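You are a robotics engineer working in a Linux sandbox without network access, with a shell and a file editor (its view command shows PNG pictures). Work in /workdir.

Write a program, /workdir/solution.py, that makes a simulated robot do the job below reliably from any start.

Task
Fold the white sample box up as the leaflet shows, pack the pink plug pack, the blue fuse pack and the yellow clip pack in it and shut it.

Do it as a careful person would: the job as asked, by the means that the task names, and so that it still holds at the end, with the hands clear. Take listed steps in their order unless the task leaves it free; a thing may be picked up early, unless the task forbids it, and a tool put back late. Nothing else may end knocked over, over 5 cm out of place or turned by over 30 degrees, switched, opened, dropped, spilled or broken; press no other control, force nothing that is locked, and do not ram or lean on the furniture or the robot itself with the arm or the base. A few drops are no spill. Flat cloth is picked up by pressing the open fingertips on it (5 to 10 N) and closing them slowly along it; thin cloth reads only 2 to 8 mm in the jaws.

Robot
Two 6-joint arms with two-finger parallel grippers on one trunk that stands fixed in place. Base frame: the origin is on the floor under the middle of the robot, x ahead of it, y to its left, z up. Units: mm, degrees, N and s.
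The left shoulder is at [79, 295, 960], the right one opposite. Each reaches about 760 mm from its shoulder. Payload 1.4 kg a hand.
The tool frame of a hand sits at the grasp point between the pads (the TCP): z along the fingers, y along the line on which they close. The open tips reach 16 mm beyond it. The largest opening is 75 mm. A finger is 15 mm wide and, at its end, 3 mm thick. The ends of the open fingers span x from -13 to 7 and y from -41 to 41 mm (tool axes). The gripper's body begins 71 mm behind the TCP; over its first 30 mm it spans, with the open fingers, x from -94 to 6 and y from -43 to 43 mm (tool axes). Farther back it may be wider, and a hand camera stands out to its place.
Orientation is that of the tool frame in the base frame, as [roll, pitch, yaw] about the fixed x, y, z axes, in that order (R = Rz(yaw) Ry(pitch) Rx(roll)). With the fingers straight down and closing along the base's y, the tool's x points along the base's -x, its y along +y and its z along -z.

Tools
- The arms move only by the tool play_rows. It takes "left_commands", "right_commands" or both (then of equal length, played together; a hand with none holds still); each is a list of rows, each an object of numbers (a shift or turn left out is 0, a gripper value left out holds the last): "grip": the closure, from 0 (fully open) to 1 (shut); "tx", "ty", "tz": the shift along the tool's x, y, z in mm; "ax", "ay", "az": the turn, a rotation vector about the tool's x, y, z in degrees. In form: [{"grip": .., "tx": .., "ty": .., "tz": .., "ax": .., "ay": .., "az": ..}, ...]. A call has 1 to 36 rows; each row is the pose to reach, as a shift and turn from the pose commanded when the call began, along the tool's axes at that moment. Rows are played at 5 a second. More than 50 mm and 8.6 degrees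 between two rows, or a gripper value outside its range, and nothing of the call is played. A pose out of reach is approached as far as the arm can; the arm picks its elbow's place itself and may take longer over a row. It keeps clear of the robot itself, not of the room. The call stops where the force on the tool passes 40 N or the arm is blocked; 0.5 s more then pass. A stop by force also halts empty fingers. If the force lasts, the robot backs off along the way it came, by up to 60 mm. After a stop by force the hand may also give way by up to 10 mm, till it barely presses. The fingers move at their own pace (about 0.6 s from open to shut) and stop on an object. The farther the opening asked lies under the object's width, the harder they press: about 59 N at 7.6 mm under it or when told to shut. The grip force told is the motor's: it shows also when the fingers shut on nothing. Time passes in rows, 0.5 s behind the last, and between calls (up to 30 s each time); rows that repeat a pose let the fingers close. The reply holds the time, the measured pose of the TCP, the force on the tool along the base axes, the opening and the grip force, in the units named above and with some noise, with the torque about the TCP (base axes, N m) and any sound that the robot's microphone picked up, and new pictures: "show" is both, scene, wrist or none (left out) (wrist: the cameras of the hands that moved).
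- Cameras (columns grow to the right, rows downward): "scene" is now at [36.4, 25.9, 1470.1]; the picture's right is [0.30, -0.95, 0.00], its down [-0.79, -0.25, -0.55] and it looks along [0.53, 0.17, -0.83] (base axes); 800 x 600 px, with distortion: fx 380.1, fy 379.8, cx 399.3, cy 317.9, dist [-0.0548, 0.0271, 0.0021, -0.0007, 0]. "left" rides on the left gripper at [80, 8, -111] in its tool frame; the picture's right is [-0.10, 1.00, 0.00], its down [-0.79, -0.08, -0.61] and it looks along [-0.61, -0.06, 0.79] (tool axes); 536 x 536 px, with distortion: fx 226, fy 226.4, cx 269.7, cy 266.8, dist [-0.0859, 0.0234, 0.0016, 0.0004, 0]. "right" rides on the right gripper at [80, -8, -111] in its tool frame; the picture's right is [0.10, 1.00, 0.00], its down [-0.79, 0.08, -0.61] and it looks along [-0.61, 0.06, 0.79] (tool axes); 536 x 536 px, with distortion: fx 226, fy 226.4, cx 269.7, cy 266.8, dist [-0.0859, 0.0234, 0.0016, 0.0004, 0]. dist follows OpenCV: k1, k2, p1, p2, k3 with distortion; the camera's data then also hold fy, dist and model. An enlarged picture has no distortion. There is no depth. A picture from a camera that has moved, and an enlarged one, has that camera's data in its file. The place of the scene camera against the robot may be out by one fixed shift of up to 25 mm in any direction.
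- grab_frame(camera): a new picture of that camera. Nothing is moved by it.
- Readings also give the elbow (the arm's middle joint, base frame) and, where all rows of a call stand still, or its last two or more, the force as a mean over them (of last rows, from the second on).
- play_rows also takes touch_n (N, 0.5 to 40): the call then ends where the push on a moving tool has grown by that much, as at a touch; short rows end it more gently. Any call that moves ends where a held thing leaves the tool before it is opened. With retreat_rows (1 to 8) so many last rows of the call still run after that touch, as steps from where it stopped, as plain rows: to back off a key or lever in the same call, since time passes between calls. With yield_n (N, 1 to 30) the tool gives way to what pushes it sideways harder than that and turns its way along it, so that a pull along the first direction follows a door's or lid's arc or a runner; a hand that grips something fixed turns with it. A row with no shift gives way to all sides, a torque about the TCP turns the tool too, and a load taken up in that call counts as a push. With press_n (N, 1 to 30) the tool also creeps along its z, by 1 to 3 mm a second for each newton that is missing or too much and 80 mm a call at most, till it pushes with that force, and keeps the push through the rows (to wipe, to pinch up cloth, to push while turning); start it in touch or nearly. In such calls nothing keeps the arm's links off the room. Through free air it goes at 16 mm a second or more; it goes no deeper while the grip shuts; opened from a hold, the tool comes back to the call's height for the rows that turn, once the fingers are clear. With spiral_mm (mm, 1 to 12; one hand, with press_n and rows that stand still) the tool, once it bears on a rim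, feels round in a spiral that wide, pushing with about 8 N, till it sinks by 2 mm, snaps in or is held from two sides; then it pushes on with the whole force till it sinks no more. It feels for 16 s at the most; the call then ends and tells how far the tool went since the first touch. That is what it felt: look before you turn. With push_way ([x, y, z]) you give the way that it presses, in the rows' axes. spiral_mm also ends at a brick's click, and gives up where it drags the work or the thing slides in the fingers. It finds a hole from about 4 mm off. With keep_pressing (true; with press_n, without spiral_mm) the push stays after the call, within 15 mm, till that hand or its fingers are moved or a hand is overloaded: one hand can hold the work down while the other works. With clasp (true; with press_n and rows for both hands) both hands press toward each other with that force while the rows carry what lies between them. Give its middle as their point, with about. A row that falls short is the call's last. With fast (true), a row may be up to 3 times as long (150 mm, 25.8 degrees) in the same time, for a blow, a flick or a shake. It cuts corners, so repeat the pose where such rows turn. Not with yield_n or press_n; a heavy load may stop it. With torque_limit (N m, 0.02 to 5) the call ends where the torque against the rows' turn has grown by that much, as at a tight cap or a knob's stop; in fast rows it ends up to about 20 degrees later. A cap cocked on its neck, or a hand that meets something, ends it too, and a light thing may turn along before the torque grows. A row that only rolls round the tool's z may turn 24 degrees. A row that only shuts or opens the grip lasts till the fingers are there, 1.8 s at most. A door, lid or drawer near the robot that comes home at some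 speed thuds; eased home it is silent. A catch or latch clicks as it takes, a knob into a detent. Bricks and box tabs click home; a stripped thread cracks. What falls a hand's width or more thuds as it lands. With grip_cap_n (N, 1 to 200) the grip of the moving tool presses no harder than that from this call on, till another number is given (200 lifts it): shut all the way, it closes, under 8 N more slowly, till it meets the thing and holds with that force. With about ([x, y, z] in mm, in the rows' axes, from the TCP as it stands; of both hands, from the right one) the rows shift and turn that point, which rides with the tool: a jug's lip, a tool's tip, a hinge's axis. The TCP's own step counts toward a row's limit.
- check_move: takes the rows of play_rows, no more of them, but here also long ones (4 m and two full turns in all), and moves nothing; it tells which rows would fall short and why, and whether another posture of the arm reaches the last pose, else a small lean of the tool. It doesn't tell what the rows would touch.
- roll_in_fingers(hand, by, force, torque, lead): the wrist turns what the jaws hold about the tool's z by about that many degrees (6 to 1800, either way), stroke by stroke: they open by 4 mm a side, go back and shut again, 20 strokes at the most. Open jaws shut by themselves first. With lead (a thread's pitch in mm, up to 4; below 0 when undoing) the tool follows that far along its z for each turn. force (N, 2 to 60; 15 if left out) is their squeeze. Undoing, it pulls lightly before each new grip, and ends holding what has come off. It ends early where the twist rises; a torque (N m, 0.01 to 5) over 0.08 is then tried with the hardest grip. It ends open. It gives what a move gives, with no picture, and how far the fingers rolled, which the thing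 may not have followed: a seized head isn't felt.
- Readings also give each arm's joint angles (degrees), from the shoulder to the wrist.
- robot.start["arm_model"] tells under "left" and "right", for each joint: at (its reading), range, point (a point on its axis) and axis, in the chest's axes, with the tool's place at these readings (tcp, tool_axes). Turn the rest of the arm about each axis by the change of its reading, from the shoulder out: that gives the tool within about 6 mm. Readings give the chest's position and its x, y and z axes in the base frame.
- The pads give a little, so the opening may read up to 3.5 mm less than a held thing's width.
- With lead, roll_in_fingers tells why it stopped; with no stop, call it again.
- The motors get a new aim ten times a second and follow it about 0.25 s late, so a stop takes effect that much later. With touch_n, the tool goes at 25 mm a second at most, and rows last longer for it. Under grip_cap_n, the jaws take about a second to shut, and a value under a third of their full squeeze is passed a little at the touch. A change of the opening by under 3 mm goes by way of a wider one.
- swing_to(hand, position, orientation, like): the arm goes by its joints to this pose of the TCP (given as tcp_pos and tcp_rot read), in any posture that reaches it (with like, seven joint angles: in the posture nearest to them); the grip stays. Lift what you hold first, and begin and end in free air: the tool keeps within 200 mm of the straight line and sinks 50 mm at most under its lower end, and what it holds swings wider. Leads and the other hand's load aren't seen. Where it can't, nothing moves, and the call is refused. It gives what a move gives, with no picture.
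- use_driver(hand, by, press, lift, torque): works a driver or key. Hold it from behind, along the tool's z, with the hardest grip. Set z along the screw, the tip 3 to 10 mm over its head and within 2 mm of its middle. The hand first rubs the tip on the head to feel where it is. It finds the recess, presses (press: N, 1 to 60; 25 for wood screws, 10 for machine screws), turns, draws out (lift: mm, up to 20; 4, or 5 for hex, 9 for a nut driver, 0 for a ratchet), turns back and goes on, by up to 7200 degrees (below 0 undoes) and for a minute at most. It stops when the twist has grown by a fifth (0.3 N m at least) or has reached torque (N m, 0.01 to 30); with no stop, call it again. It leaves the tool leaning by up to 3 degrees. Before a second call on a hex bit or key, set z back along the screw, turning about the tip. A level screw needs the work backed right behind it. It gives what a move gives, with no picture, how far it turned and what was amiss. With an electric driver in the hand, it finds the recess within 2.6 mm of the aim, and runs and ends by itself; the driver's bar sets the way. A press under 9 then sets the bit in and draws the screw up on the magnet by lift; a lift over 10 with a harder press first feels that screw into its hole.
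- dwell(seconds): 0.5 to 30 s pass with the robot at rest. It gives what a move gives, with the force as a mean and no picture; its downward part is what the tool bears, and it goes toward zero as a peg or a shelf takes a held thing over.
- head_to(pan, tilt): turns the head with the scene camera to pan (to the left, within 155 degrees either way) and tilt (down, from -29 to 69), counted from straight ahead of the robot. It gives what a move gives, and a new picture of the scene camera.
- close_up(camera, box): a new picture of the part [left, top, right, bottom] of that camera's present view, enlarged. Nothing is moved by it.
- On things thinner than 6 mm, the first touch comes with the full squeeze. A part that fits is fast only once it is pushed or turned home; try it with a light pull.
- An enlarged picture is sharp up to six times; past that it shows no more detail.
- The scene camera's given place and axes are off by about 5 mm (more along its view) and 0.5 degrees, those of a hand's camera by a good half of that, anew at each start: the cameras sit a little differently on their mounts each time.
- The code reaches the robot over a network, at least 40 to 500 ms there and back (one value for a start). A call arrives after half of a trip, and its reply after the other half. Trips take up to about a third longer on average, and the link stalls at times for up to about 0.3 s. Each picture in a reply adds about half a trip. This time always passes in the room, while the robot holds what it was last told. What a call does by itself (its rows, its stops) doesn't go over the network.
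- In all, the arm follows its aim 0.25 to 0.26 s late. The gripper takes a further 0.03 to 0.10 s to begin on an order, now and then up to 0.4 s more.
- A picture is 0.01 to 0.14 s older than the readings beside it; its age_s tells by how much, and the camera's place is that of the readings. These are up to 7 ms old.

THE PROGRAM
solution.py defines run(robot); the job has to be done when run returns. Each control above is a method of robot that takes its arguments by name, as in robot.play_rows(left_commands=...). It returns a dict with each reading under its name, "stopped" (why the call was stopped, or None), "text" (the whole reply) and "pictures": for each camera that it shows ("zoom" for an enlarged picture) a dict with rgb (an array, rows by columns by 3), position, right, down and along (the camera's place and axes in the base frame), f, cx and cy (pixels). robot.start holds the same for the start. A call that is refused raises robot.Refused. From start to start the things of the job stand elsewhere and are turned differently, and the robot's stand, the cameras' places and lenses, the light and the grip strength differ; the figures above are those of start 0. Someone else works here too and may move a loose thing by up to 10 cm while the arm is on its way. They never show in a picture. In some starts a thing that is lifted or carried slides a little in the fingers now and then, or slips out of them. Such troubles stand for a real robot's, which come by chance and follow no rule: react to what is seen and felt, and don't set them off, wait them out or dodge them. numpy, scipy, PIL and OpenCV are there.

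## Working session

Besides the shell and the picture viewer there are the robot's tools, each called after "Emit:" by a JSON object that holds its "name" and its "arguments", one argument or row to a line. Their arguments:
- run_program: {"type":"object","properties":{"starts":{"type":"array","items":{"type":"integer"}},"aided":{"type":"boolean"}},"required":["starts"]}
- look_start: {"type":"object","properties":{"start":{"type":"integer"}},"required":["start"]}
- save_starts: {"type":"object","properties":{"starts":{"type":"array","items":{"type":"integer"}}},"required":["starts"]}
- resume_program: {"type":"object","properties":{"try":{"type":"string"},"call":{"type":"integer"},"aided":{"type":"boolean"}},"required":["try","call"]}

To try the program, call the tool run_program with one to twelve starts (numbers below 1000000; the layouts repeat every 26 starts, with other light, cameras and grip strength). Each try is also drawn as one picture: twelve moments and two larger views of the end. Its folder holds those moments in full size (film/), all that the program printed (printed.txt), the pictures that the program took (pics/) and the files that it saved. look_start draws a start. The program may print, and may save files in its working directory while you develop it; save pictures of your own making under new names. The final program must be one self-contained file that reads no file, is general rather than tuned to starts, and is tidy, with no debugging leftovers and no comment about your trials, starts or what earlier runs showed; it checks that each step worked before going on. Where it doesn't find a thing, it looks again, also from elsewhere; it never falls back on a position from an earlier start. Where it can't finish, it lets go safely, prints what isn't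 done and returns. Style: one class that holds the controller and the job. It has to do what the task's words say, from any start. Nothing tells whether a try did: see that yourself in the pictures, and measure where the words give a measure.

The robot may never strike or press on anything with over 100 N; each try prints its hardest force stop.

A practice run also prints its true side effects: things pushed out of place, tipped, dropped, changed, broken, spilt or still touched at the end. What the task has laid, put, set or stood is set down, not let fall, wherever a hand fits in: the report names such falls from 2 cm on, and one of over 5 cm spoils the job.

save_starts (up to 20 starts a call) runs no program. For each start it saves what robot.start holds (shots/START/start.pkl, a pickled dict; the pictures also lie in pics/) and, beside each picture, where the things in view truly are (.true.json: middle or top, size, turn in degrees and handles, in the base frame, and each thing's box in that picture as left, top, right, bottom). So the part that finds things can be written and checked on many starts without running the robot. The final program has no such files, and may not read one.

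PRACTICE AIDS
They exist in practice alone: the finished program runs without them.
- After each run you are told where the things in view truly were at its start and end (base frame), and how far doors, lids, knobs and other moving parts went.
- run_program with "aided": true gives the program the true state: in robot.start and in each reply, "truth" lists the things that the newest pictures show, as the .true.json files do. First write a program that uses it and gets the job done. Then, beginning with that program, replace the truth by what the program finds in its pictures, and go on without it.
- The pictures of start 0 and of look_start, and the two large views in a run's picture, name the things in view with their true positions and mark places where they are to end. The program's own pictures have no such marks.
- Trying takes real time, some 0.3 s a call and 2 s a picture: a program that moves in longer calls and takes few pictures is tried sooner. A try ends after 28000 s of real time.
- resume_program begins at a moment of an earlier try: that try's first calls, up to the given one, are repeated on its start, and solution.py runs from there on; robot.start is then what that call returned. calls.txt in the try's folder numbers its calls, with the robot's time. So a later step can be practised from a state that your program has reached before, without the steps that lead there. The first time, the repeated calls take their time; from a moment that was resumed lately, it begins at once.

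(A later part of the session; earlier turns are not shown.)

```bash
cd /workdir; cat src/50_front* src/30_hold*
```

```text
    # ---------------------------------------------------------------- working across a crease

    def straddling(self, way, rows):
        """Poses and aims of a hand that closes across a crease.

        A row holds the place of the inner fingertip (outward, up), the inward roll, the opening, and the push
        (inward, down).
        """
        hand, crease, flip, tilt = way
        out, up, roll, opening, inward, down = np.array([row[:6] for row in rows], float).T
        upright, zero = turn("x", tilt) @ turn("z", 90 * flip) @ DOWN, 0 * roll
        inner = np.c_[zero + np.clip(-40 * upright[2, 0], -6, 7), flip * opening / 2, zero + TIP]
        tools = crease[..., None, :, :] @ placed(np.c_[out, zero, up], turn("y", -roll) @ upright, inner)
        return tools, self.pushing(hand, tools, np.c_[-inward, zero, -down] @ inv(crease[..., :3, :3]), inner)

    def straddle_room(self, way, rows):
        tools, aims = self.straddling(way, rows)
        return np.minimum(self.reach_room(way[0], tools) - 3, self.reach_room(way[0], aims)).min(-1)

    def straddle_way(self, step, post):
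        """A hand, its crease and its way round, with the tilt that suits a step best."""
        (hand, panel, flip), rows = post, STRADDLES[step][0][post]

        def merit(way):
            bulk = self.bulk(hand, self.straddling(way, rows)[0], 30)
            return min(self.straddle_room(way, rows), self.world_gap(bulk).min() + 10, 15) - 0.25 * abs(way[3] - 8 * flip)

        return max(((hand, self.crease_frame(panel), flip, tilt) for tilt in range(-32, 33, 4)), key=merit)

    def follow(self, way, rows, **options):
        """Go through rows under light loads, and make up for what the soft arm falls short by.

        Each row also tells how near the hand has to come, and how many seconds it stays. Card that slides between
        the fingers stops both arms; they then go on.
        """
        hand, extra, hold = way[0], np.zeros(3), inv(self.box) @ self.aim(other(way[0]))
        for tool, aim, (_, _, _, opening, _, down, near, stay) in zip(*self.straddling(way, rows), rows):
            extra = extra * (near < LOOSELY or down > 0)
            for _ in range(4):
                if not self.move(hand, [pose(extra) @ aim], 12.0, opening, int(5 * stay), **options):
                    if "left the tool" not in self.reading["stopped"]:
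                        raise Astray("the %s hand was stopped" % hand)
                    self.push(other(hand), [hold], 12.0)
                    continue
                miss = apply(tool, (0, 0, TIP)) - self.tip(hand)
                extra = np.clip(extra + np.clip(0.6 * miss, -5, 5) * (1, 1, near < LOOSELY), -16, 16)
                if norm(miss) < near:
                    break

    def begin(self, way, rows, go, **options):
        """Go to the first of some rows, and follow the others."""
        go(way[0], self.straddling(way, rows)[0][0], rows[0][3])
        self.follow(way, rows[1:], **options)

    # ---------------------------------------------------------------- the front wall

    def lift_front(self):
        """Get under the front wall's bent end and raise the wall; it sinks back about halfway."""
        self.make_room("front")
        way = self.straddle_way("front", AT_FRONT)
        self.hold_for([(0, "right", *self.straddling(way, WEDGE), [0] * len(WEDGE))], [(0, 15), (0, 25), (0, 35)], 16, [{}])
        self.begin(way, FEEL_TABLE, self.travel)
        level = np.clip(self.tip("right") - apply(self.straddling(way, FEEL_TABLE)[0][-1], (0, 0, TIP)), -2, 6)[2]
        self.follow(way, [(out, up + level, *rest) for out, up, *rest in WEDGE])
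        self.angle["front"] = 46

    def roll_front(self):
        """Roll the front wall's end over the ears and down into the box, till its tabs click into their slots.

        The ears of sagging sides stand too high for the rim, so the left hand keeps the sides upright meanwhile.
        """
        self.make_room("front")
        way = self.straddle_way("front", AT_FRONT)
        rows = ASTRIDE if self.front_caught() else FORK if self.bent("rim") > 62 else PUSH_OVER + TUCK
        self.press_ears(["far back ear", "near back ear"], 16)
        self.begin(way, rows, self.travel, grip_cap_n=40)
        self.angle.update({"front": 90, "rim": 90, "near side": 88, "far side": 88, "near front ear": 90, "far front ear": 90})
        self.follow(way, SQUEEZE)
        self.follow(way, PULL_DOWN, grip_cap_n=10)
        self.follow(way, LEAVE_WALL, grip_cap_n=40)
        self.follow(way, PRESS_RIM)

    def front_caught(self):
        """Whether the front wall stands, as it does only with its tabs in the slots."""
        return self.angle["front"] > 76 and self.bent("rim") > 100

    def fold_front(self):
        self.bend("rim", 80, 1, 11, "front")
        self.repeat(self.lift_front, ["rim", "front"], lambda: self.angle["front"] > 35, 5, "the box's front wall would not rise")
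        self.repeat(self.roll_front, ["rim", "front"], lambda: self.front_caught() and self.clicks >= 2, 5,
                    "the box's front wall would not lock")
        self.angle.update(front=90, rim=90)
    # ---------------------------------------------------------------- holding the box down

    @staticmethod
    def merged(*bulks):
        """One set of balls out of several, each of which may hold many poses."""
        return (np.vstack([c.reshape(-1, 3) for c, _ in bulks]),
                np.concatenate([np.broadcast_to(r, c.shape[:-1]).ravel() for c, r in bulks]))

    def raised(self, angles=None):
        """The panels that do not lie flat."""
        return [n for n in PANELS if self.panel_pose(n, angles)[2, 2] < 0.99]

    def plan_hold(self, hand, spots, force, work, stages):
        """The best pose in which shut fingers press on one of some spots, and how much room it has.

        It keeps clear of the balls that the working hand sweeps, and of the panels at each of some stages.
        """
        spot, way, lean, spin = (a.ravel() for a in np.meshgrid(
            range(len(spots)), np.arange(0, 360, 15), np.arange(10, 59, 8), np.arange(0, 360, 30)))
        rotations = turn("z", way) @ turn("y", lean) @ turn("z", spin) @ DOWN
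        corners = np.c_[np.clip(-40 * rotations[:, 2, :2], (-6, -2.7), (7, 2.7)), np.full(len(spot), TIP)]
        tools = placed(np.array([[*s, CARD] for s in spots])[spot], rotations, corners)
        aims = self.pushing(hand, tools, [0, 0, -force])
        room = np.minimum(self.reach_room(hand, tools), self.reach_room(hand, aims) + 12)
        cost = 0.12 * lean + 1.0 * spot + self.whims(len(spot))
        best = (-np.inf, -np.inf, None)
        for k in np.argsort(cost - np.minimum(room, 25)):
            if min(room[k], 25) - cost[k] <= best[0]:
                break
            bulk = self.bulk(hand, tools[k], 0)
            least = min(25, room[k], self.world_gap(bulk) + 5, self.gap(bulk, work) - 12)
            if least - cost[k] > best[0]:
                least = min(least, self.gap(self.bulk(hand, aims[k], 0), work) - 10,
                            *(self.card_gap(bulk, self.raised(s), s) + 15 for s in stages if self.raised(s)))
            if least - cost[k] > best[0]:
                best = (least - cost[k], least, tools[k])
        return best[1:]

    def hold_for(self, strokes, spots, force, stages):
        """Choose one of some strokes, and press the box down with the other hand, clear of it.

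        A stroke is its merit, its hand, and that hand's poses, aims and openings.
        """
        best, tried = (-np.inf, None, None), []
        for stroke in strokes:
            merit, hand, tools, aims, openings = stroke[:5]
            if merit <= best[0] or len(tried) == 8:
                break
            if any(h == hand and norm(to_step(inv(t) @ tools[0])[3:]) < 35 for h, t in tried):
                continue
            tried.append((hand, tools[0]))
            some = np.linspace(0, len(tools) - 1, 5).round().astype(int)
            work = self.merged(*[self.bulk(hand, np.array([tools[k], aims[k], pose([0, 0, 45]) @ tools[k]]), openings[k])
                                 for k in some])
            room, hold = self.plan_hold(other(hand), spots, force, work, stages)
            if room > 5 and merit + min(room - 18, 0) > best[0]:
                best = (merit + min(room - 18, 0), stroke[1:], hold)
        _, stroke, hold = best
        if stroke is None:
            raise Astray("there is no room for both hands at the box")
        holder = other(stroke[0])
        self.approach(holder, pose([0, 0, 14]) @ hold, 0)
        self.move(holder, [pose([0, 0, -4]) @ hold, self.pushing(holder, hold, [0, 0, -force])], 10.0)
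        self.holder = holder
        return stroke

    def let_up(self, hand):
        """Take the load off the holding hand and lift it a little."""
        tool, self.holder = inv(self.box) @ self.where(hand), None
        self.move(hand, [tool, pose([0, 0, 18]) @ tool], 14.0)
```

```bash
cd /workdir; cat src/10_arm* src/15_room*
```

```text
    # ---------------------------------------------------------------- the arms

    def read_pose(self, hand):
        roll, pitch, yaw = self.reading[hand + "_tcp_rot"]
        return pose(self.reading[hand + "_tcp_pos"], turn("z", yaw) @ turn("y", pitch) @ turn("x", roll))

    def forward(self, hand, joints):
        """The tool's pose in the base frame at these joint angles."""
        q = np.radians(joints)
        upper, fore, wrist = q[..., 1], q[..., 1] + q[..., 2] - np.radians(ELBOW_BEND), q[..., 1:4].sum(-1)
        out = SHOULDER_OUT + UPPER_ARM * np.sin(upper) + FOREARM * np.sin(fore) + WRIST_LINK * np.sin(wrist)
        up = UPPER_ARM * np.cos(upper) + FOREARM * np.cos(fore) + WRIST_LINK * np.cos(wrist)
        rotation = (turn("z", joints[..., 0]) @ turn("y", np.degrees(wrist)) @ turn("x", joints[..., 4])
                    @ turn("z", joints[..., 5]))
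        centre = self.shoulder[hand] + np.stack([out * np.cos(q[..., 0]), out * np.sin(q[..., 0]), up], -1)
        return pose(centre + rotation @ WRIST_TO_TCP, rotation)

    def inverse(self, hand, poses):
        """The joint angles for poses in the base frame; out of reach, the elbow leaves its range."""
        x, z = poses[..., :3, 0], poses[..., :3, 2]
        centre = poses[..., :3, 3] - poses[..., :3, :3] @ WRIST_TO_TCP - self.shoulder[hand]
        swing = np.arctan2(centre[..., 1], centre[..., 0])
        radial = np.stack([np.cos(swing), np.sin(swing), 0 * swing], -1)
        across = np.cross([0, 0, 1], radial)
        wrist = np.arctan2((z * radial).sum(-1), z[..., 2]) % (2 * np.pi)
        lean = -np.arcsin(np.clip((z * across).sum(-1), -1, 1))
        unrolled = unit(np.cross(across, z))
        roll = np.arctan2((np.cross(unrolled, x) * z).sum(-1), (unrolled * x).sum(-1))
        out = (centre * radial).sum(-1) - SHOULDER_OUT - WRIST_LINK * np.sin(wrist)
        up = centre[..., 2] - WRIST_LINK * np.cos(wrist)
        stretch = (out ** 2 + up ** 2 - UPPER_ARM ** 2 - FOREARM ** 2) / (2 * UPPER_ARM * FOREARM)
        bend = np.arccos(np.clip(stretch, -1, 1)) - np.arccosh(np.maximum(stretch, 1))
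        upper = np.arctan2(out, up) - np.arctan2(FOREARM * np.sin(bend), UPPER_ARM + FOREARM * np.cos(bend))
        elbow = bend + np.radians(ELBOW_BEND)
        return np.degrees(np.stack([swing, upper, elbow, wrist - upper - elbow, lean, roll], -1))

    def true_pose(self, hand, read):
        """Where the tool truly is in the table frame when the motors read this pose."""
        return self.arm_base[hand] @ self.forward(hand, self.inverse(hand, read) + self.joint_error[hand])

    def joints_for(self, hand, poses):
        return self.inverse(hand, inv(self.arm_base[hand]) @ poses) - self.joint_error[hand]

    @staticmethod
    def within_range(joints, margin):
        """The nearest joint angles that the arm can take; an overstretched arm is drawn in along itself."""
        joints = joints + np.maximum(JOINT_LOW[2] + margin - joints[..., 2:3], 0) * [0, -0.49, 1, -0.51, 0, 0]
        return np.clip(joints, JOINT_LOW + margin, JOINT_HIGH - margin)

    def where(self, hand):
        return self.true_pose(hand, self.read_pose(hand))

    def aim(self, hand):
        return self.arm_base[hand] @ self.forward(hand, self.aimed[hand] + self.joint_error[hand])

    def force(self, hand):
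        """The force on the tool along the box's axes."""
        force = self.reading.get(hand + "_mean force") or self.reading[hand + "_wrist_force"]
        return (self.table @ self.box)[:3, :3].T @ force

    def pushing(self, hand, tools, forces, point_in_tool=(0, 0, TIP), most=MOST_GIVE):
        """The poses to ask for so that the soft arm stays at poses and pushes with forces, both in the box frame."""
        frame = inv(self.box) @ self.arm_base[hand]
        joints = self.inverse(hand, inv(frame) @ tools)
        nudged = frame @ self.forward(hand, joints[..., None, :] + np.vstack([np.zeros(6), np.eye(6)]) * 0.01)
        tips = nudged[..., :3, 3] + (nudged[..., :3, :3] * np.asarray(point_in_tool)[..., None, None, :]).sum(-1)
        levers = (tips[..., 1:, :] - tips[..., :1, :]) / 1000 / np.radians(0.01)
        turns = (levers * np.asarray(forces, float)[..., None, :]).sum(-1) / JOINT_STIFFNESS
        give = 950 * norm((levers * turns[..., None]).sum(-2), axis=-1, keepdims=True)
        return frame @ self.forward(hand, joints + np.degrees(turns) / np.maximum(give / most, 1))

    @staticmethod
    def spread(start, poses, step, angle=7.0):
        """Poses along straight lines through the given ones, at most a row apart."""
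        rows = []
        for goal in poses:
            whole = to_step(inv(start) @ goal)
            count = max(1, int(np.ceil(max(norm(whole[:3]) / step, norm(whole[3:]) / angle) - 0.05)))
            rows += list(start @ from_step(np.outer(np.arange(1, count + 1) / count, whole)))
            start = goal
        return rows

    def rows_for(self, hand, tools, step, openings):
        """The motor poses and grips of the rows that lead through poses in the box frame.

        The motors are asked for a little more than the aim, against sag and friction; the last aim and lead are
        returned too.
        """
        rows, grips, last, aimed, lead = [self.command[hand]], [], self.aim(hand), self.aimed[hand], self.lead[hand]
        for tool, width in zip(self.box @ np.array(tools), np.broadcast_to(openings, len(tools))):
            for joints in self.within_range(self.joints_for(hand, np.array(self.spread(last, [tool], step))), 0.5):
                parts = 1 + int(abs(joints - aimed)[2] / np.interp(joints[2], (40, 80), ELBOW_STEPS))
                for change in [(joints - aimed) / parts] * parts:
                    aimed = aimed + change
                    lead = lead + (JOINT_LAG * np.sign(change) - self.sag[hand] - lead) * (1 - np.exp(-abs(change)))
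                    rows += self.spread(rows[-1], [self.forward(hand, aimed + lead)], 47.0, 8.1)
            grips, last = grips + [1 - float(width) / FULL_OPENING] * (len(rows) - 1 - len(grips)), tool
        return rows[1:], grips, aimed, lead

    def move(self, hand, tools, step=30.0, opening=None, rest=0, **options):
        """Lead a hand through poses in the box frame, with one opening or one for each; False if it was stopped."""
        rows, grips, aimed, lead = self.rows_for(hand, list(tools) or [inv(self.box) @ self.aim(hand)], step,
                                                 self.opening[hand] if opening is None else opening)
        rows, grips = np.array(rows + rows[-1:] * rest), grips + grips[-1:] * rest
        self.opening[hand] = (1 - grips[-1]) * FULL_OPENING
        for first in range(0, len(rows), MOST_ROWS):
            steps = to_step(inv(self.command[hand]) @ rows[first:first + MOST_ROWS]).tolist()
            commands = [dict(zip(("tx", "ty", "tz", "ax", "ay", "az"), s), grip=g) for s, g in zip(steps, grips[first:])]
            self.reading = self.robot.play_rows(**{hand + "_commands": commands}, **options)
            self.clicks += self.reading["text"].count("click")
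            self.command[hand], self.aimed[hand], self.lead[hand] = rows[first:first + MOST_ROWS][-1], aimed, lead
            for halted in HANDS if self.reading["stopped"] else [hand] * (hand + " hand out of reach" in self.reading["text"]):
                self.commanded(halted, self.read_pose(halted))
                self.unsure.add(halted)
            if self.reading["stopped"]:
                return False
        return True

    def push(self, hand, *course, **options):
        """Move a hand, and break the attempt off if it is stopped."""
        if not self.move(hand, *course, **options):
            raise Astray("the %s hand was stopped" % hand)

    def wait(self, seconds):
        self.reading = self.robot.dwell(seconds=seconds)

    def commanded(self, hand, command):
        self.command[hand], self.lead[hand] = command, -self.sag[hand]
        self.aimed[hand] = self.inverse(hand, command) + self.sag[hand]

    def swing(self, hand, goal):
        """Go by the joints to a pose in the base frame; False if the arm finds no way."""
        angles = Rotation.from_matrix(goal[:3, :3]).as_euler("xyz", degrees=True)
        try:
            self.reading = self.robot.swing_to(hand=hand, position=goal[:3, 3].tolist(), orientation=angles.tolist())
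        except self.robot.Refused:
            return False
        self.commanded(hand, self.read_pose(hand) if self.reading["stopped"] else goal)
        self.unsure.discard(hand)
        return True

    def regain(self, hand):
        """After a stop it isn't known which pose the rows count from; set it anew, a little higher."""
        for _ in range(3):
            joints = self.within_range(self.inverse(hand, pose([0, 0, 10]) @ self.read_pose(hand)), 3)
            if self.swing(hand, self.forward(hand, joints)):
                return
            self.move(hand, [pose([0, 0, 30]) @ inv(self.box) @ self.where(hand)])

    def tip(self, hand):
        """Where the middle between a hand's fingertips is in the box frame."""
        return apply(inv(self.box) @ self.where(hand), (0, 0, TIP))

    def settle(self, hand, within):
        """In free air, learn how the arm sags, and make up for what the fingertips are still off their aim."""
        for attempt in range(5):
            short = np.clip(self.aimed[hand] - self.inverse(hand, self.read_pose(hand)), -1, 1)
            off = norm(apply(inv(self.box) @ self.aim(hand), (0, 0, TIP)) - self.tip(hand))
            self.sag[hand] = self.sag[hand] - 0.25 * short * (attempt == 0 and hand not in self.unsure)
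            if off < within:
                return
            if off > 20 or hand in self.unsure:
                raise Astray("the %s hand did not get to its place" % hand)
            self.lead[hand] = self.lead[hand] + 0.8 * short
            self.move(hand, [])
    # ---------------------------------------------------------------- keeping clear

    @staticmethod
    def finger_balls(opening):
        """Balls (x, y, z, radius in the tool frame) that fill the two fingers."""
        balls = []
        for back in (1.4, 5, 10, 16, 23, 31, 40, 50, 61, 74):
            radius = np.interp(back, (0, 28, 55, 75), (1.35, 3.3, 8.5, 12))
            edge = np.interp(back, (0, 61, 72), (-6, -66, -92))
            for x in np.linspace(7 - radius, edge + radius, 3 + int(back / 14)):
                balls += [(x, s * (opening / 2 + radius), 16 - back, radius) for s in (-1, 1)]
        return np.array(balls)

    def bulk(self, hand, tools, opening):
        """Centres and radii of balls that fill a hand and its forearm, for tool poses in the box frame."""
        balls = [(x, y, -86, 17) for x in (-79, -56, -32, -9) for y in (-28, 0, 28)]
        balls += [(-44, 0, -115, 31), (-44, 0, -140, 31), (-44, 0, -166, 36), (88, 9 if hand == "left" else -9, -122, 20)]
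        balls = np.vstack([self.finger_balls(opening), balls, [(x, 0, -128, 11) for x in range(-5, 70, 17)]])
        centres = moved_by(tools, balls[:, :3])
        q = np.radians(self.inverse(hand, inv(self.arm_base[hand]) @ self.box @ tools))[..., None, :]
        upper, fore, wrist = q[..., 1], q[..., 1] + q[..., 2] - np.radians(ELBOW_BEND), q[..., 1:4].sum(-1)
        along, down, out, radii = np.array([(1, 1, 45, 36), (1, 0.5, 35, 32), (1, 0, 0, 46), (0.8, 0, 0, 46), (0.6, 0, 0, 48),
                                            (0.4, 0, 0, 52), (0.2, 0, 0, 60), (0, 0, 0, 70)]).T
        reach = (SHOULDER_OUT + UPPER_ARM * np.sin(upper) + along * FOREARM * np.sin(fore)
                 + down * WRIST_LINK * np.sin(wrist) - out * np.cos(wrist))
        up = (UPPER_ARM * np.cos(upper) + along * FOREARM * np.cos(fore)
              + down * WRIST_LINK * np.cos(wrist) + out * np.sin(wrist))
        arm = self.shoulder[hand] + np.stack([reach * np.cos(q[..., 0]), reach * np.sin(q[..., 0]), up], -1)
        return np.concatenate([centres, apply(inv(self.box) @ self.arm_base[hand], arm)], -2), np.r_[balls[:, 3], radii]

    @staticmethod
    def gap(one, other):
        """The least distance between two sets of balls; the first may hold many poses."""
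        (a, ra), (b, rb) = one, other
        squares = (a ** 2).sum(-1)[..., None] + (b ** 2).sum(-1) - 2 * a @ b.T
        return (np.sqrt(np.maximum(squares, 0)) - rb - ra[:, None]).min((-1, -2))

    def panel_pose(self, name, angles=None):
        """What takes a panel from the flat blank to its place in the box frame; the rim's two creases bend alike."""
        parent, point, axis, _ = PANELS[name]
        if parent is None:
            return pose()
        crease = pose([*point, CARD / 2], turn("z", np.degrees(np.arctan2(axis[1], axis[0]))))
        angle = {**self.angle, **(angles or {})}["rim" if name == "inner" else name]
        return self.panel_pose(parent, angles) @ crease @ pose(rotation=turn("x", angle)) @ inv(crease)

    def box_points(self, angles=None):
        """Points along the edges of all panels, in the box frame."""
        return np.vstack([apply(self.panel_pose(n, angles), self.rim_points(tuple(p[3]), 8.0)[0]) for n, p in PANELS.items()])

    def pack_gap(self, points, names=PACKS):
        """How far points of the box frame are from the nearest of some packs."""
        gaps = [norm(np.maximum(abs(apply(inv(place) @ self.box, points)) - size / 2, 0), axis=-1)
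                for name, (place, size) in self.packs.items() if name in names]
        return np.min(gaps + [np.full(points.shape[:-1], np.inf)], 0)

    def card_gap(self, bulk, names=PANELS, angles=None):
        """The least distance from a hand's balls to some panels."""
        gaps = []
        for name in names:
            local = apply(inv(self.panel_pose(name, angles)), bulk[0])
            gaps.append(np.hypot(np.maximum(outside(PANELS[name][3], local), 0), local[..., 2] - CARD / 2) - CARD / 2 - bulk[1])
        return np.min(gaps, (0, -1))

    def world_gap(self, bulk):
        """The least distance from a hand's balls to the robot's trunk and to what stands around the box."""
        centres, radii = apply(self.box, bulk[0]), bulk[1]
        base = apply(self.table, centres)
        trunk = np.hypot(np.maximum(base[..., 0] - TRUNK_FRONT, 0), np.maximum(base[..., 2] - TRUNK_TOP, 0))
        clutter = np.interp(norm(centres[..., :2], axis=-1), (150, 160, 290, 300), (0, 20, 20, 65))
        above = np.where(radii > 10, centres[..., 2] - clutter, np.inf)
        behind = -apply(inv(self.leaflet @ pose(rotation=turn("y", LEAFLET_LEAN))), centres)[..., 0]
        return (np.min([trunk, above, behind], 0) - radii).min(-1)

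    def other_gap(self, hand, bulk):
        """The least distance from a hand's balls to the other hand, as it stands and as it is aimed."""
        hand = other(hand)
        return np.min([self.gap(bulk, self.bulk(hand, inv(self.box) @ tool, self.opening[hand]))
                       for tool in (self.where(hand), self.aim(hand))], 0)

    def reach_room(self, hand, tools):
        """How much room the joints have at poses in the box frame, weighed like a distance."""
        joints = self.joints_for(hand, self.box @ tools)
        rooms, bend = 3 * np.minimum(joints - JOINT_LOW, JOINT_HIGH - joints), np.radians(joints[..., 2] - ELBOW_BEND)
        rooms[..., 2] = (UPPER_ARM + FOREARM) / 8 * bend * abs(bend) - 10
        return rooms.min(-1)

    def hand_room(self, hand, tools, opening):
        """How much room a hand has at some poses, in its joints and among what stands around."""
        return np.minimum(self.reach_room(hand, tools) - 3, self.world_gap(self.bulk(hand, tools, opening)))

    def travel(self, hand, goal, opening, within=2.5):
        """Go up, over the box and the other hand, and down to a pose in the box frame."""
        if self.holder == hand:
            self.let_up(hand)
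        if hand in self.unsure or norm((self.aim(hand) - self.where(hand))[:3, 3]) > 12:
            self.regain(hand)
        start, frame = inv(self.box) @ self.aim(hand), inv(self.box) @ self.arm_base[hand]
        parked = self.inverse(hand, PARKED[hand]) + self.joint_error[hand]
        ways, height = [], max(self.box_points()[:, 2].max(), 20) + 55
        for detour in (0.0, 0.3, 0.6, 1.0):
            ends = [pose([0, 0, max(0, height - p[2, 3])]) @ p for p in (start, goal)]
            a, b = self.within_range(self.inverse(hand, inv(frame) @ ends), 2)
            t = np.linspace(0, 1, 2 + int((abs(a - b).max() + detour * abs(a - parked).max()) / 14))[:, None]
            way = frame @ self.forward(hand, a + (b - a) * t + 4 * t * (1 - t) * detour * (parked - (a + b) / 2))
            bulk = self.bulk(hand, way, max(opening, self.opening[hand]))
            gaps = np.min([self.world_gap(bulk), self.other_gap(hand, bulk) - 10, self.card_gap(bulk)], 0)
            ways.append((min(gaps.min(), gaps[0] - 2, gaps[-1] - 2, 15), -detour, list(way)))
        way = max(ways, key=lambda w: w[:2])[2] + [goal]
        self.push(hand, way, 40.0, [self.opening[hand]] + [opening] * (len(way) - 1))
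        self.settle(hand, within)

    def park(self, hand):
        if norm(self.command[hand][:3, 3] - PARKED[hand][:3, 3]) > 30:
            self.travel(hand, inv(self.box) @ self.true_pose(hand, PARKED[hand]), self.opening[hand], np.inf)

    def clear_hands(self):
        """Let go of whatever is gripped and park both hands, the holding one last."""
        for hand in sorted(HANDS, key=lambda h: h == self.holder) * 3:
            width = self.reading[hand + "_gripper_width"]
            try:
                if width > self.opening[hand] + 2:
                    self.move(hand, [], opening=min(width + 12, FULL_OPENING), rest=3)
                self.park(hand)
            except (Astray, self.robot.Refused) as why:
                print("Parking again:", why)
```

```bash
cd /workdir; cat src/35_shift* src/40_fold* src/45_ears*
```

```text
    # ---------------------------------------------------------------- bringing the box within reach

    def ground_room(self, points):
        """How much room a fingertip has at points of the box frame: beside the packs, and where the table surely is."""
        on_table = 2 * (-4 - outside(self.ground, apply(self.box, points)))
        return np.minimum(np.where(points[..., 2] > 0, np.inf, on_table), self.pack_gap(points) - 9)

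    def step_room(self, step, shifts):
        """How much room the hands would have for a step after each of some shifts of the box."""
        if step in PINCHES:
            width, places = PINCHES[step]
            rows = [(-2, FULL_OPENING, 0, PINCH_PUSH, PINCH_PULL, 0), (26, 30, 0, PINCH_PUSH, PINCH_PULL, 0)]
            return np.max([self.pinch_room((hand, shifts @ self.crease_frame(step, along), flip, tilt), 70 - width, rows)[1].min(-1)
                           for hand, along, flip, tilt in product(HANDS, places[-2:], (1, -1), TILTS)], 0)
        if step.endswith(" ear"):
            courses = self.ear_courses(step)[1]
            best = courses[np.argsort(-self.ear_room(step, courses))[:4]]
            return np.max([self.ear_room(step, shifts[:, None] @ course) for course in best], 0) - 2
        strokes, spots = STRADDLES[step]
        rooms = [np.max([self.straddle_room((hand, shifts @ self.crease_frame(panel), flip, tilt), rows) - 0.2 * abs(tilt)
                         for tilt in range(-32, 33, 8)], 0) for (hand, panel, flip), rows in strokes.items()]
        return np.min(rooms + [self.ground_room(moved_by(shifts, spots)).min(-1)], 0)

    def shift_costs(self, shifts):
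        """What speaks against each of some shifts of the box; the first of them is none.

        The box may hang over the table's edge, and nudge a pack that surely stays on the table.
        """
        stages = np.stack([shifts, from_step(to_step(shifts) / 2)])
        edges = moved_by(self.box @ stages, self.box_points()[::2])
        toward_robot = self.ground - 300 * self.leaflet[:3, 0]
        within = 6 - outside(np.vstack([self.ground, toward_robot]), edges).max((0, 2))
        before_trunk = apply(self.table, edges)[..., 0].min((0, 2)) - TRUNK_FRONT
        borne = -35 - outside(self.ground, moved_by(self.box @ shifts, [(0, -30, 0), (0, 75, 0)])).max(1)
        rooms, steps = np.transpose([within, before_trunk, borne]), abs(to_step(shifts))
        costs = np.where((rooms < np.minimum(rooms[0], 0)).any(1), np.inf, 0.04 * norm(steps[:, :2], axis=1) + 0.1 * steps[:, 5])
        for name, (place, _) in self.packs.items():
            nudged = self.pack_gap(apply(inv(self.box), edges), [name]).min((0, 2))
            stays = outside(self.ground, (self.box @ shifts @ inv(self.box) @ place)[:, :3, 3]) < -22
            costs += np.where(nudged < min(4, max(nudged[0], 0.1)), np.where(stays, 9, np.inf), 0)
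        return np.r_[0, costs[1:]]

    def best_shift(self, steps):
        """The least shift of the box that makes room for a step and, if it can, for those that follow."""
        x, y, yaw = (np.r_[0, a.ravel()] for a in np.meshgrid(range(-132, 73, 12), range(-120, 76, 15), range(-36, 37, 6)))
        shifts = pose(np.c_[x, y, 0 * x], turn("z", yaw))
        costs = self.shift_costs(shifts)
        shifts, costs = shifts[costs < np.inf], costs[costs < np.inf]
        first, *later = (self.step_room(step, shifts) for step in steps)
        merits = np.minimum(first, 10) + 3 * np.minimum(first, 5) + 0.4 * sum(np.clip(room, -15, 8) for room in later)
        best = np.argsort(costs - merits)[:12]
        return shifts[max(best, key=lambda k: merits[k] - costs[k] + (k > 0) * 2 * min(self.side_grip(shifts[k])[0], 0))]

    def side_grip(self, shift):
        """The best way to hold a side from above through a shift: its merit, hand and pose."""
        plans = []
        for side, hand, y, flip, tilt in product(("near side", "far side"), HANDS, (0, 20, -20), (1, -1), TILTS):
            sign = np.sign(PANELS[side][1][0])
            grasp = placed(apply(self.panel_pose(side), (101 * sign, y, CARD / 2)), turn("y", sign * (90 - self.angle[side]))
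                           @ turn("x", tilt) @ turn("z", 90 * flip) @ DOWN, (0, 0, 8))
            ends = np.array([grasp @ pose([0, 0, -35]), grasp, shift @ grasp, shift @ grasp @ pose([0, 0, -50])])
            if self.angle[side] >= 45:
                room = min(self.reach_room(hand, ends).min(), self.world_gap(self.bulk(hand, ends, 30)).min(), 20)
                plans.append((room - 0.2 * abs(tilt) - 0.1 * abs(y) + 3 * (hand == "left") - 2 * sign, hand, grasp))
        return max(plans, key=lambda p: p[0])

    def slide_box(self, shift):
        """Take the box by a side and slide it over the table."""
        if apart(shift, pose()) > 1:
            _, hand, grasp = self.side_grip(shift)
            self.approach(hand, grasp @ pose([0, 0, -35]), 34)
            self.push(hand, [grasp], 10.0)
            self.push(hand, [], opening=0, rest=4, grip_cap_n=30)
            self.push(hand, [pose([0, 0, 2]) @ shift @ grasp], 6.0, rest=1)
            self.box = self.box @ shift
            self.settle(hand, 4)
            self.push(hand, [grasp] * 4 + [grasp @ pose([0, 0, -50])], 15.0, 34)

    def make_room(self, *steps):
        """Slide the box, if need be, to where the hands have room for the first of some steps."""
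        setbacks = self.setbacks
        self.repeat(lambda: self.slide_box(self.best_shift(steps)), [],
                    lambda: self.angle["near side"] < 45 or self.step_room(steps[0], pose()[None])[0] > 0, 3, None)
        self.setbacks = setbacks

    # ---------------------------------------------------------------- folding a panel with one hand

    @staticmethod
    def crease_frame(panel, along=0.0):
        """A frame on the table under a panel's crease, with x toward its free edge."""
        _, point, axis, _ = PANELS[panel]
        return pose([*point, 0], turn("z", np.degrees(np.arctan2(axis[0], -axis[1])))) @ pose([0, along, 0])

    def pinch_poses(self, way, inset, rows, most=MOST_GIVE):
        """Poses and aims of a hand whose inner fingertip stands on the card, inset from a crease.

        A row holds the inward roll, the opening, the tip's height over the card, the push down, the pull inward
        and the share of the push that the outer fingertip bears.
        """
        hand, crease, flip, tilt = way
        roll, opening, height, down, inward, share = np.array(rows, float).T
        upright, zero = turn("x", tilt) @ turn("z", 90 * flip) @ DOWN, 0 * roll
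        inner = np.c_[zero + np.clip(-40 * upright[2, 0], -6, 7), flip * opening / 2, zero + TIP]
        lift = CARD + height + 2 * np.sin(np.radians(np.maximum(roll, 0)))
        tools = crease[..., None, :, :] @ placed(np.c_[zero - inset, zero, lift], turn("y", -roll) @ upright, inner)
        forces = np.c_[-inward, zero, -down] @ inv(crease[..., :3, :3])
        return tools, self.pushing(hand, tools, forces, inner - np.outer(share * flip * opening, [0, 1, 0]), most)

    def pinch_room(self, way, inset, rows):
        """The poses of a pinch, and how much room the arm has at each."""
        tools, aims = self.pinch_poses(way, inset, rows, PASSING_GIVE)
        tips = self.ground_room(moved_by(way[1], [(-inset, 0, 0), (FULL_OPENING - inset + 2, 0, 1)])).min(-1, keepdims=True)
        return tools, np.minimum(np.minimum(self.reach_room(way[0], tools) - 3, self.reach_room(way[0], aims)), tips)

    def pinch_strength(self, way, inset):
        """The share of a pinch's usual forces that the soft arm can bring up."""
        tools, aims = self.pinch_poses(way, inset, [(0, FULL_OPENING, 0, PINCH_PUSH, PINCH_PULL, 0)], np.inf)
        return min(1.0, 0.85 * PASSING_GIVE / norm((aims - tools)[0, :3, 3]))

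    @staticmethod
    def pinched_angle(width, inset, roll, opening):
        """How far a panel is bent when the outer finger bears on it."""
        beyond = opening - inset * np.cos(np.radians(roll)) - CARD / 2
        if beyond > 0:
            return roll + np.degrees(np.arccos(min(beyond / width, 1)))
        return roll + 90 + np.degrees(np.arctan2(-beyond, inset * np.sin(np.radians(roll)) + CARD))

    def plan_pinch(self, panel, inset, openings):
        """How far a pinch can roll, and the hand, place, way round and tilt that suit it best."""
        rolls, ears_count = np.arange(-2, 31, 4), panel != "rim" and self.angle["far back ear"] > 45
        others = [n for n in self.raised() if (ears_count if n.endswith(" ear") else not self.rides_on(n, [panel]))]
        rows = [(r, openings[int(r > 10)], 0, PINCH_PUSH, PINCH_PULL, 0) for r in rolls]
        best = (-np.inf, 0, None)
        choices = list(product(TILTS, HANDS, enumerate(PINCHES[panel][1]), (1, -1)))
        for (tilt, hand, (rank, along), flip), whim in zip(choices, self.whims(len(choices))):
            way = hand, self.crease_frame(panel, along), flip, tilt
            heading = (inv(self.box @ way[1]) @ self.where(hand))[1, 0]
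            bonus = whim + 3 * (hand == "left") - flip * heading - 0.7 * rank - 0.25 * abs(tilt - 22 * flip * (panel == "rim"))
            if 35 + bonus <= best[0]:
                continue
            tools, room = self.pinch_room(way, inset, rows)
            if room[0] > 0:
                bulk = self.bulk(hand, tools, openings[1])
                room = np.min([room, self.world_gap(bulk) - 3] + [self.card_gap(bulk, [n]) - 3 for n in others], 0)
            top = rolls[np.cumprod(room > 0) > 0].max(initial=-99)
            score = min(top, 30) + min(room[0], 20) / 4 + bonus + 20 * (self.pinch_strength(way, inset) - 1)
            if score > best[0]:
                best = (score, top, way)
        return best[1:]

    def pinch(self, panel, goal, seconds):
        """Stand one fingertip beside a crease, take the panel's edge with the other, and roll and close the hand.

        The edge slides up the pad, and lets the jaws close, only once the panel stands steeply between them.
        """
        width, bent = PINCHES[panel][0], max(self.bent(panel), 0)
        rise = np.sin(np.radians(bent))
        edge = width * np.cos(np.radians(bent)) + CARD / 2 * rise
        inset = min(FULL_OPENING - 5 - edge, width + 6)
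        span, wide, push = inset + edge, FULL_OPENING, np.interp(bent, (20, 50), (PINCH_PUSH, 17))
        top, way = self.plan_pinch(panel, inset, (span, span - 10 - 40 * rise))
        if top < 14:
            raise Astray("the box's %s is out of reach" % panel)

        def aims_for(rows, most=MOST_GIVE):
            return list(self.pinch_poses(way, inset, rows, most)[1])

        steep = np.degrees(np.arcsin(min(rise + inset / width * np.sin(np.radians(top)), 1)))
        jammed = inset * np.cos(np.radians(top)) + width * np.cos(np.radians(steep))
        shut = max((w for w in range(4, 66) if self.pinched_angle(width, inset, top, w) >= goal), default=4)
        hand, shut = way[0], max(shut, (jammed - 9) * (steep < 32))
        likely = np.interp(steep, (35, 62), (max(jammed, shut), shut))
        above, *landing = self.pinch_poses(way, inset - 4.5, [(-2.3, wide, z, 0, 0, 0) for z in (12 + width * rise, 4, 0, -4, -9)])[0]
        self.approach(hand, above, wide)
        self.push(hand, landing + aims_for([(-2.3, wide, 0, 0.8 * push, 2, 0.35)]), 12.0)

        rolls, pull = np.linspace(3, top, 2 + int(top / 8)), np.interp(bent, (15, 30), (PINCH_PULL, 0.6 * PINCH_PULL))
        rows = [(-2.3, span, 0, push, pull * t, 0.45 - 0.3 * t) for t in (0.4, 0.6, 0.7, 0.8, 0.9, 1)]
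        rows += [(r, max(span - r * (0.3 + 0.8 * rise), likely), 0, push, np.interp(r, (10, 25), (pull, 4)), -0.1) for r in rolls]
        aims = aims_for(rows, np.r_[[MOST_GIVE] * 5, np.interp([0, *rolls], (10, 25), (PASSING_GIVE, 125))][:, None])
        aims += aims_for([(top, max(likely, shut + 8), 0, push, 2, 0)] * 6)
        grip = PINCH_GRIP * self.pinch_strength(way, inset)
        release = aims_for([(top, w, 0, down, 0, 0) for w, down in (((likely + wide) / 2, 16), (wide, 14), (wide, 12), (wide, 8), (wide, 0))])
        if steep > 66:
            self.push(hand, aims + aims_for([(top, shut, 0, 14, 2, 0)], 70), 40.0, shut, grip_cap_n=grip)
            self.wait(seconds)
            self.push(hand, release, 40.0, wide)
        else:
            aims += aims[-1:] * (MOST_ROWS - len(self.rows_for(hand, aims + release, 40.0, 0)[0]))
            self.push(hand, aims + release, 40.0, [shut] * len(aims) + [wide] * len(release), grip_cap_n=grip)
        self.push(hand, aims_for([(top - 8, wide, 15, 0, 0, 0), (0, wide, 65, 0, 0, 0)]))

    def bent(self, panel):
        """How far a panel is bent; the narrow rim counts with both its creases."""
        return self.angle[panel] * (1 + (panel == "rim"))

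    def bend(self, panel, goal, seconds, enough, *later):
        """Bend a panel toward one angle, for some seconds, till it springs back no farther than to another."""
        def act():
            self.make_room(panel, *later)
            self.pinch(panel, goal + 4 * self.setbacks, seconds)

        self.repeat(act, [panel], lambda: self.bent(panel) >= enough, 8, "the box's %s would not fold up" % panel)

    # ---------------------------------------------------------------- the ears

    def against(self, panel, angles, rotations, point, opening=0.0):
        """Poses in which the fingers touch a panel's outer face with their tip by a point of it, and where they touch."""
        frame, balls = self.panel_pose(panel, angles), self.finger_balls(opening)
        local = placed([*point, 0], frame[:3, :3].T @ rotations, (0, 0, TIP))
        centres = moved_by(local, balls[:, :3])
        depths = centres[..., 2] + balls[:, 3] - 3 * np.maximum(outside(PANELS[panel][3], centres) - 2, 0)
        local[..., 2, 3] -= depths.max(-1)
        return frame @ local, np.take_along_axis(centres, depths.argmax(-1)[..., None, None], -2)[..., 0, :2]

    def ear_courses(self, ear):
        """The stages of an ear's sweep, the courses on which shut fingers can do it, and their merits.

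        The fingers have to bear low on the ear and far from its crease, or the side tips inward and the ear jams.
        """
        side, (x, y), _, _ = PANELS[ear]
        angles = np.linspace(15, EAR_SWEEPS[ear], 8)
        stages = [{ear: -14}, {ear: 0}] + [{ear: a, side: np.interp(a, (55, 140), (84, 72))} for a in angles]
        way, lean, spin = (a.ravel() for a in np.meshgrid(np.arange(0, 360, 20), np.arange(8, 57, 8), np.arange(0, 360, 20)))
        rotations = turn("z", way) @ turn("y", lean) @ turn("z", spin) @ DOWN
        tools, touches = (np.stack(a, 1) for a in zip(*[
            self.against(ear, s, rotations, (np.sign(x) * np.interp(s[ear], (40, 100), (84, 87)), y + 35 * np.sign(y)))
            for s in stages]))
        tools[..., 2, 3] += np.maximum(7.5 - moved_by(tools, [(0, 0, TIP)])[..., 0, 2], 0)
        heights, radii = np.moveaxis(abs(touches[:, 2:] - (np.sign(x) * 71.5, y)), -1, 0)
        tipping = (heights * np.cos(np.radians(angles)) / radii).max(1)
        merits = 0.5 * np.minimum(radii.min(1), 32) - 0.1 * lean - 30 * tipping
        good = np.flatnonzero((tipping < 0.75) & (radii.min(1) > 22))
        good = good[self.card_gap(self.bulk(HANDS[y < 0], tools[good], 0), [side, "floor"]).min(1) > 3]
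        return stages, tools[good], merits[good]

    def ear_room(self, ear, courses):
        """How much room the hand at an ear's end of the box has on some courses, and over their ends."""
        tools = np.concatenate([courses[:, ::3], pose([0, 0, 50]) @ courses[:, [0, -6]]], 1)
        return self.hand_room(HANDS["front" in ear], tools, 0).min(1)

    def ear_strokes(self, ear):
        """The strokes that sweep an ear inward, best first, and some stages of the sweep."""
        hand, (stages, tools, merits) = HANDS["front" in ear], self.ear_courses(ear)
        aims = self.pushing(hand, tools, [self.panel_pose(ear, s)[:3, 2] * 1.7 * (s[ear] > 0) for s in stages])
        room = self.ear_room(ear, tools)
        merits = merits + np.minimum(room, 15) + self.whims(len(room))
        return [(merits[k], hand, tools[k], aims[k], np.zeros(len(stages))) for k in np.argsort(-merits) if room[k] > -4], stages[3::2]

    def sweep_ear(self, ear):
        """Sweep an ear far into the box, so that it stays across the box's end."""
        end, (strokes, stages) = np.sign(PANELS[ear][1][1]), self.ear_strokes(ear)
        hand, tools, aims, _ = self.hold_for(strokes, [(0, -end * y) for y in (40, 85, 130)], 12, stages)
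        self.travel(hand, pose([0, 0, 45]) @ tools[0], 0)
        self.push(hand, aims, 12.0)
        self.wait(7)
        self.move(hand, [*tools[:-7:-1], pose([0, 0, 50]) @ tools[-6]], 15.0)

    def fold_ear(self, ear, *later):
        def act():
            self.make_room(ear, *later)
            self.sweep_ear(ear)

        self.repeat(act, [ear, PANELS[ear][0]], lambda: self.angle[ear] >= 74, 5, "the box's %s would not fold in" % ear)

    def ear_press(self, ears):
        """Poses and openings in which the left fingers' backs press one or both back ears down from above.

        Each finger goes along with its ear's tip, which moves inward as the ear pulls its side upright.
        """
        points = np.array([[apply(self.panel_pose(e, {PANELS[e][0]: a}), (np.sign(PANELS[e][1][0]) * 107, 100, CARD / 2))
                            for a in np.linspace(self.angle[PANELS[e][0]], 93, 3)] for e in ears])[:, [0, 0, 0, 0, 0, 1, 1, 2, 2]]
        middles, openings = points.mean(0), np.clip(np.ptp(points[..., 0], axis=0) - 3, 0, FULL_OPENING)
        middles[0, 2] += 16
        plans = []
        for spin, lean in product(range(-24, 25, 12), (40, 34)):
            tools = placed(middles, turn("z", spin) @ turn("x", -lean) @ turn("z", 90) @ DOWN, FINGER_BACK)
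            room = min(self.reach_room("left", tools).min(), self.world_gap(self.bulk("left", tools, 0)).min() + 8, 15)
            plans.append((room - 0.3 * abs(spin) + 0.4 * lean, tools))
        return max(plans, key=lambda p: p[0])[1], list(openings)

    def press_ears(self, ears, force):
        """Hold one or both sides upright by their back ears, and keep the ears from swinging out meanwhile."""
        (above, *tools), openings = self.ear_press(ears)
        self.approach("left", above, openings[0])
        forces = np.outer([0, 0.6, 0.65, 0.7, 0.75, 0.8, 0.9, 1], [0, -0.12 * force, -force])
        self.push("left", self.pushing("left", np.array(tools), forces, FINGER_BACK), 8.0, openings[1:])
        self.holder = "left"

    def right_side(self, side):
        """Press a side upright that has sagged while its ears were folded."""
        def act():
            self.press_ears([side.replace("side", "back ear")], 8)
            self.wait(4)

        self.repeat(act, [side], lambda: self.angle[side] >= 75, 2, None)
```

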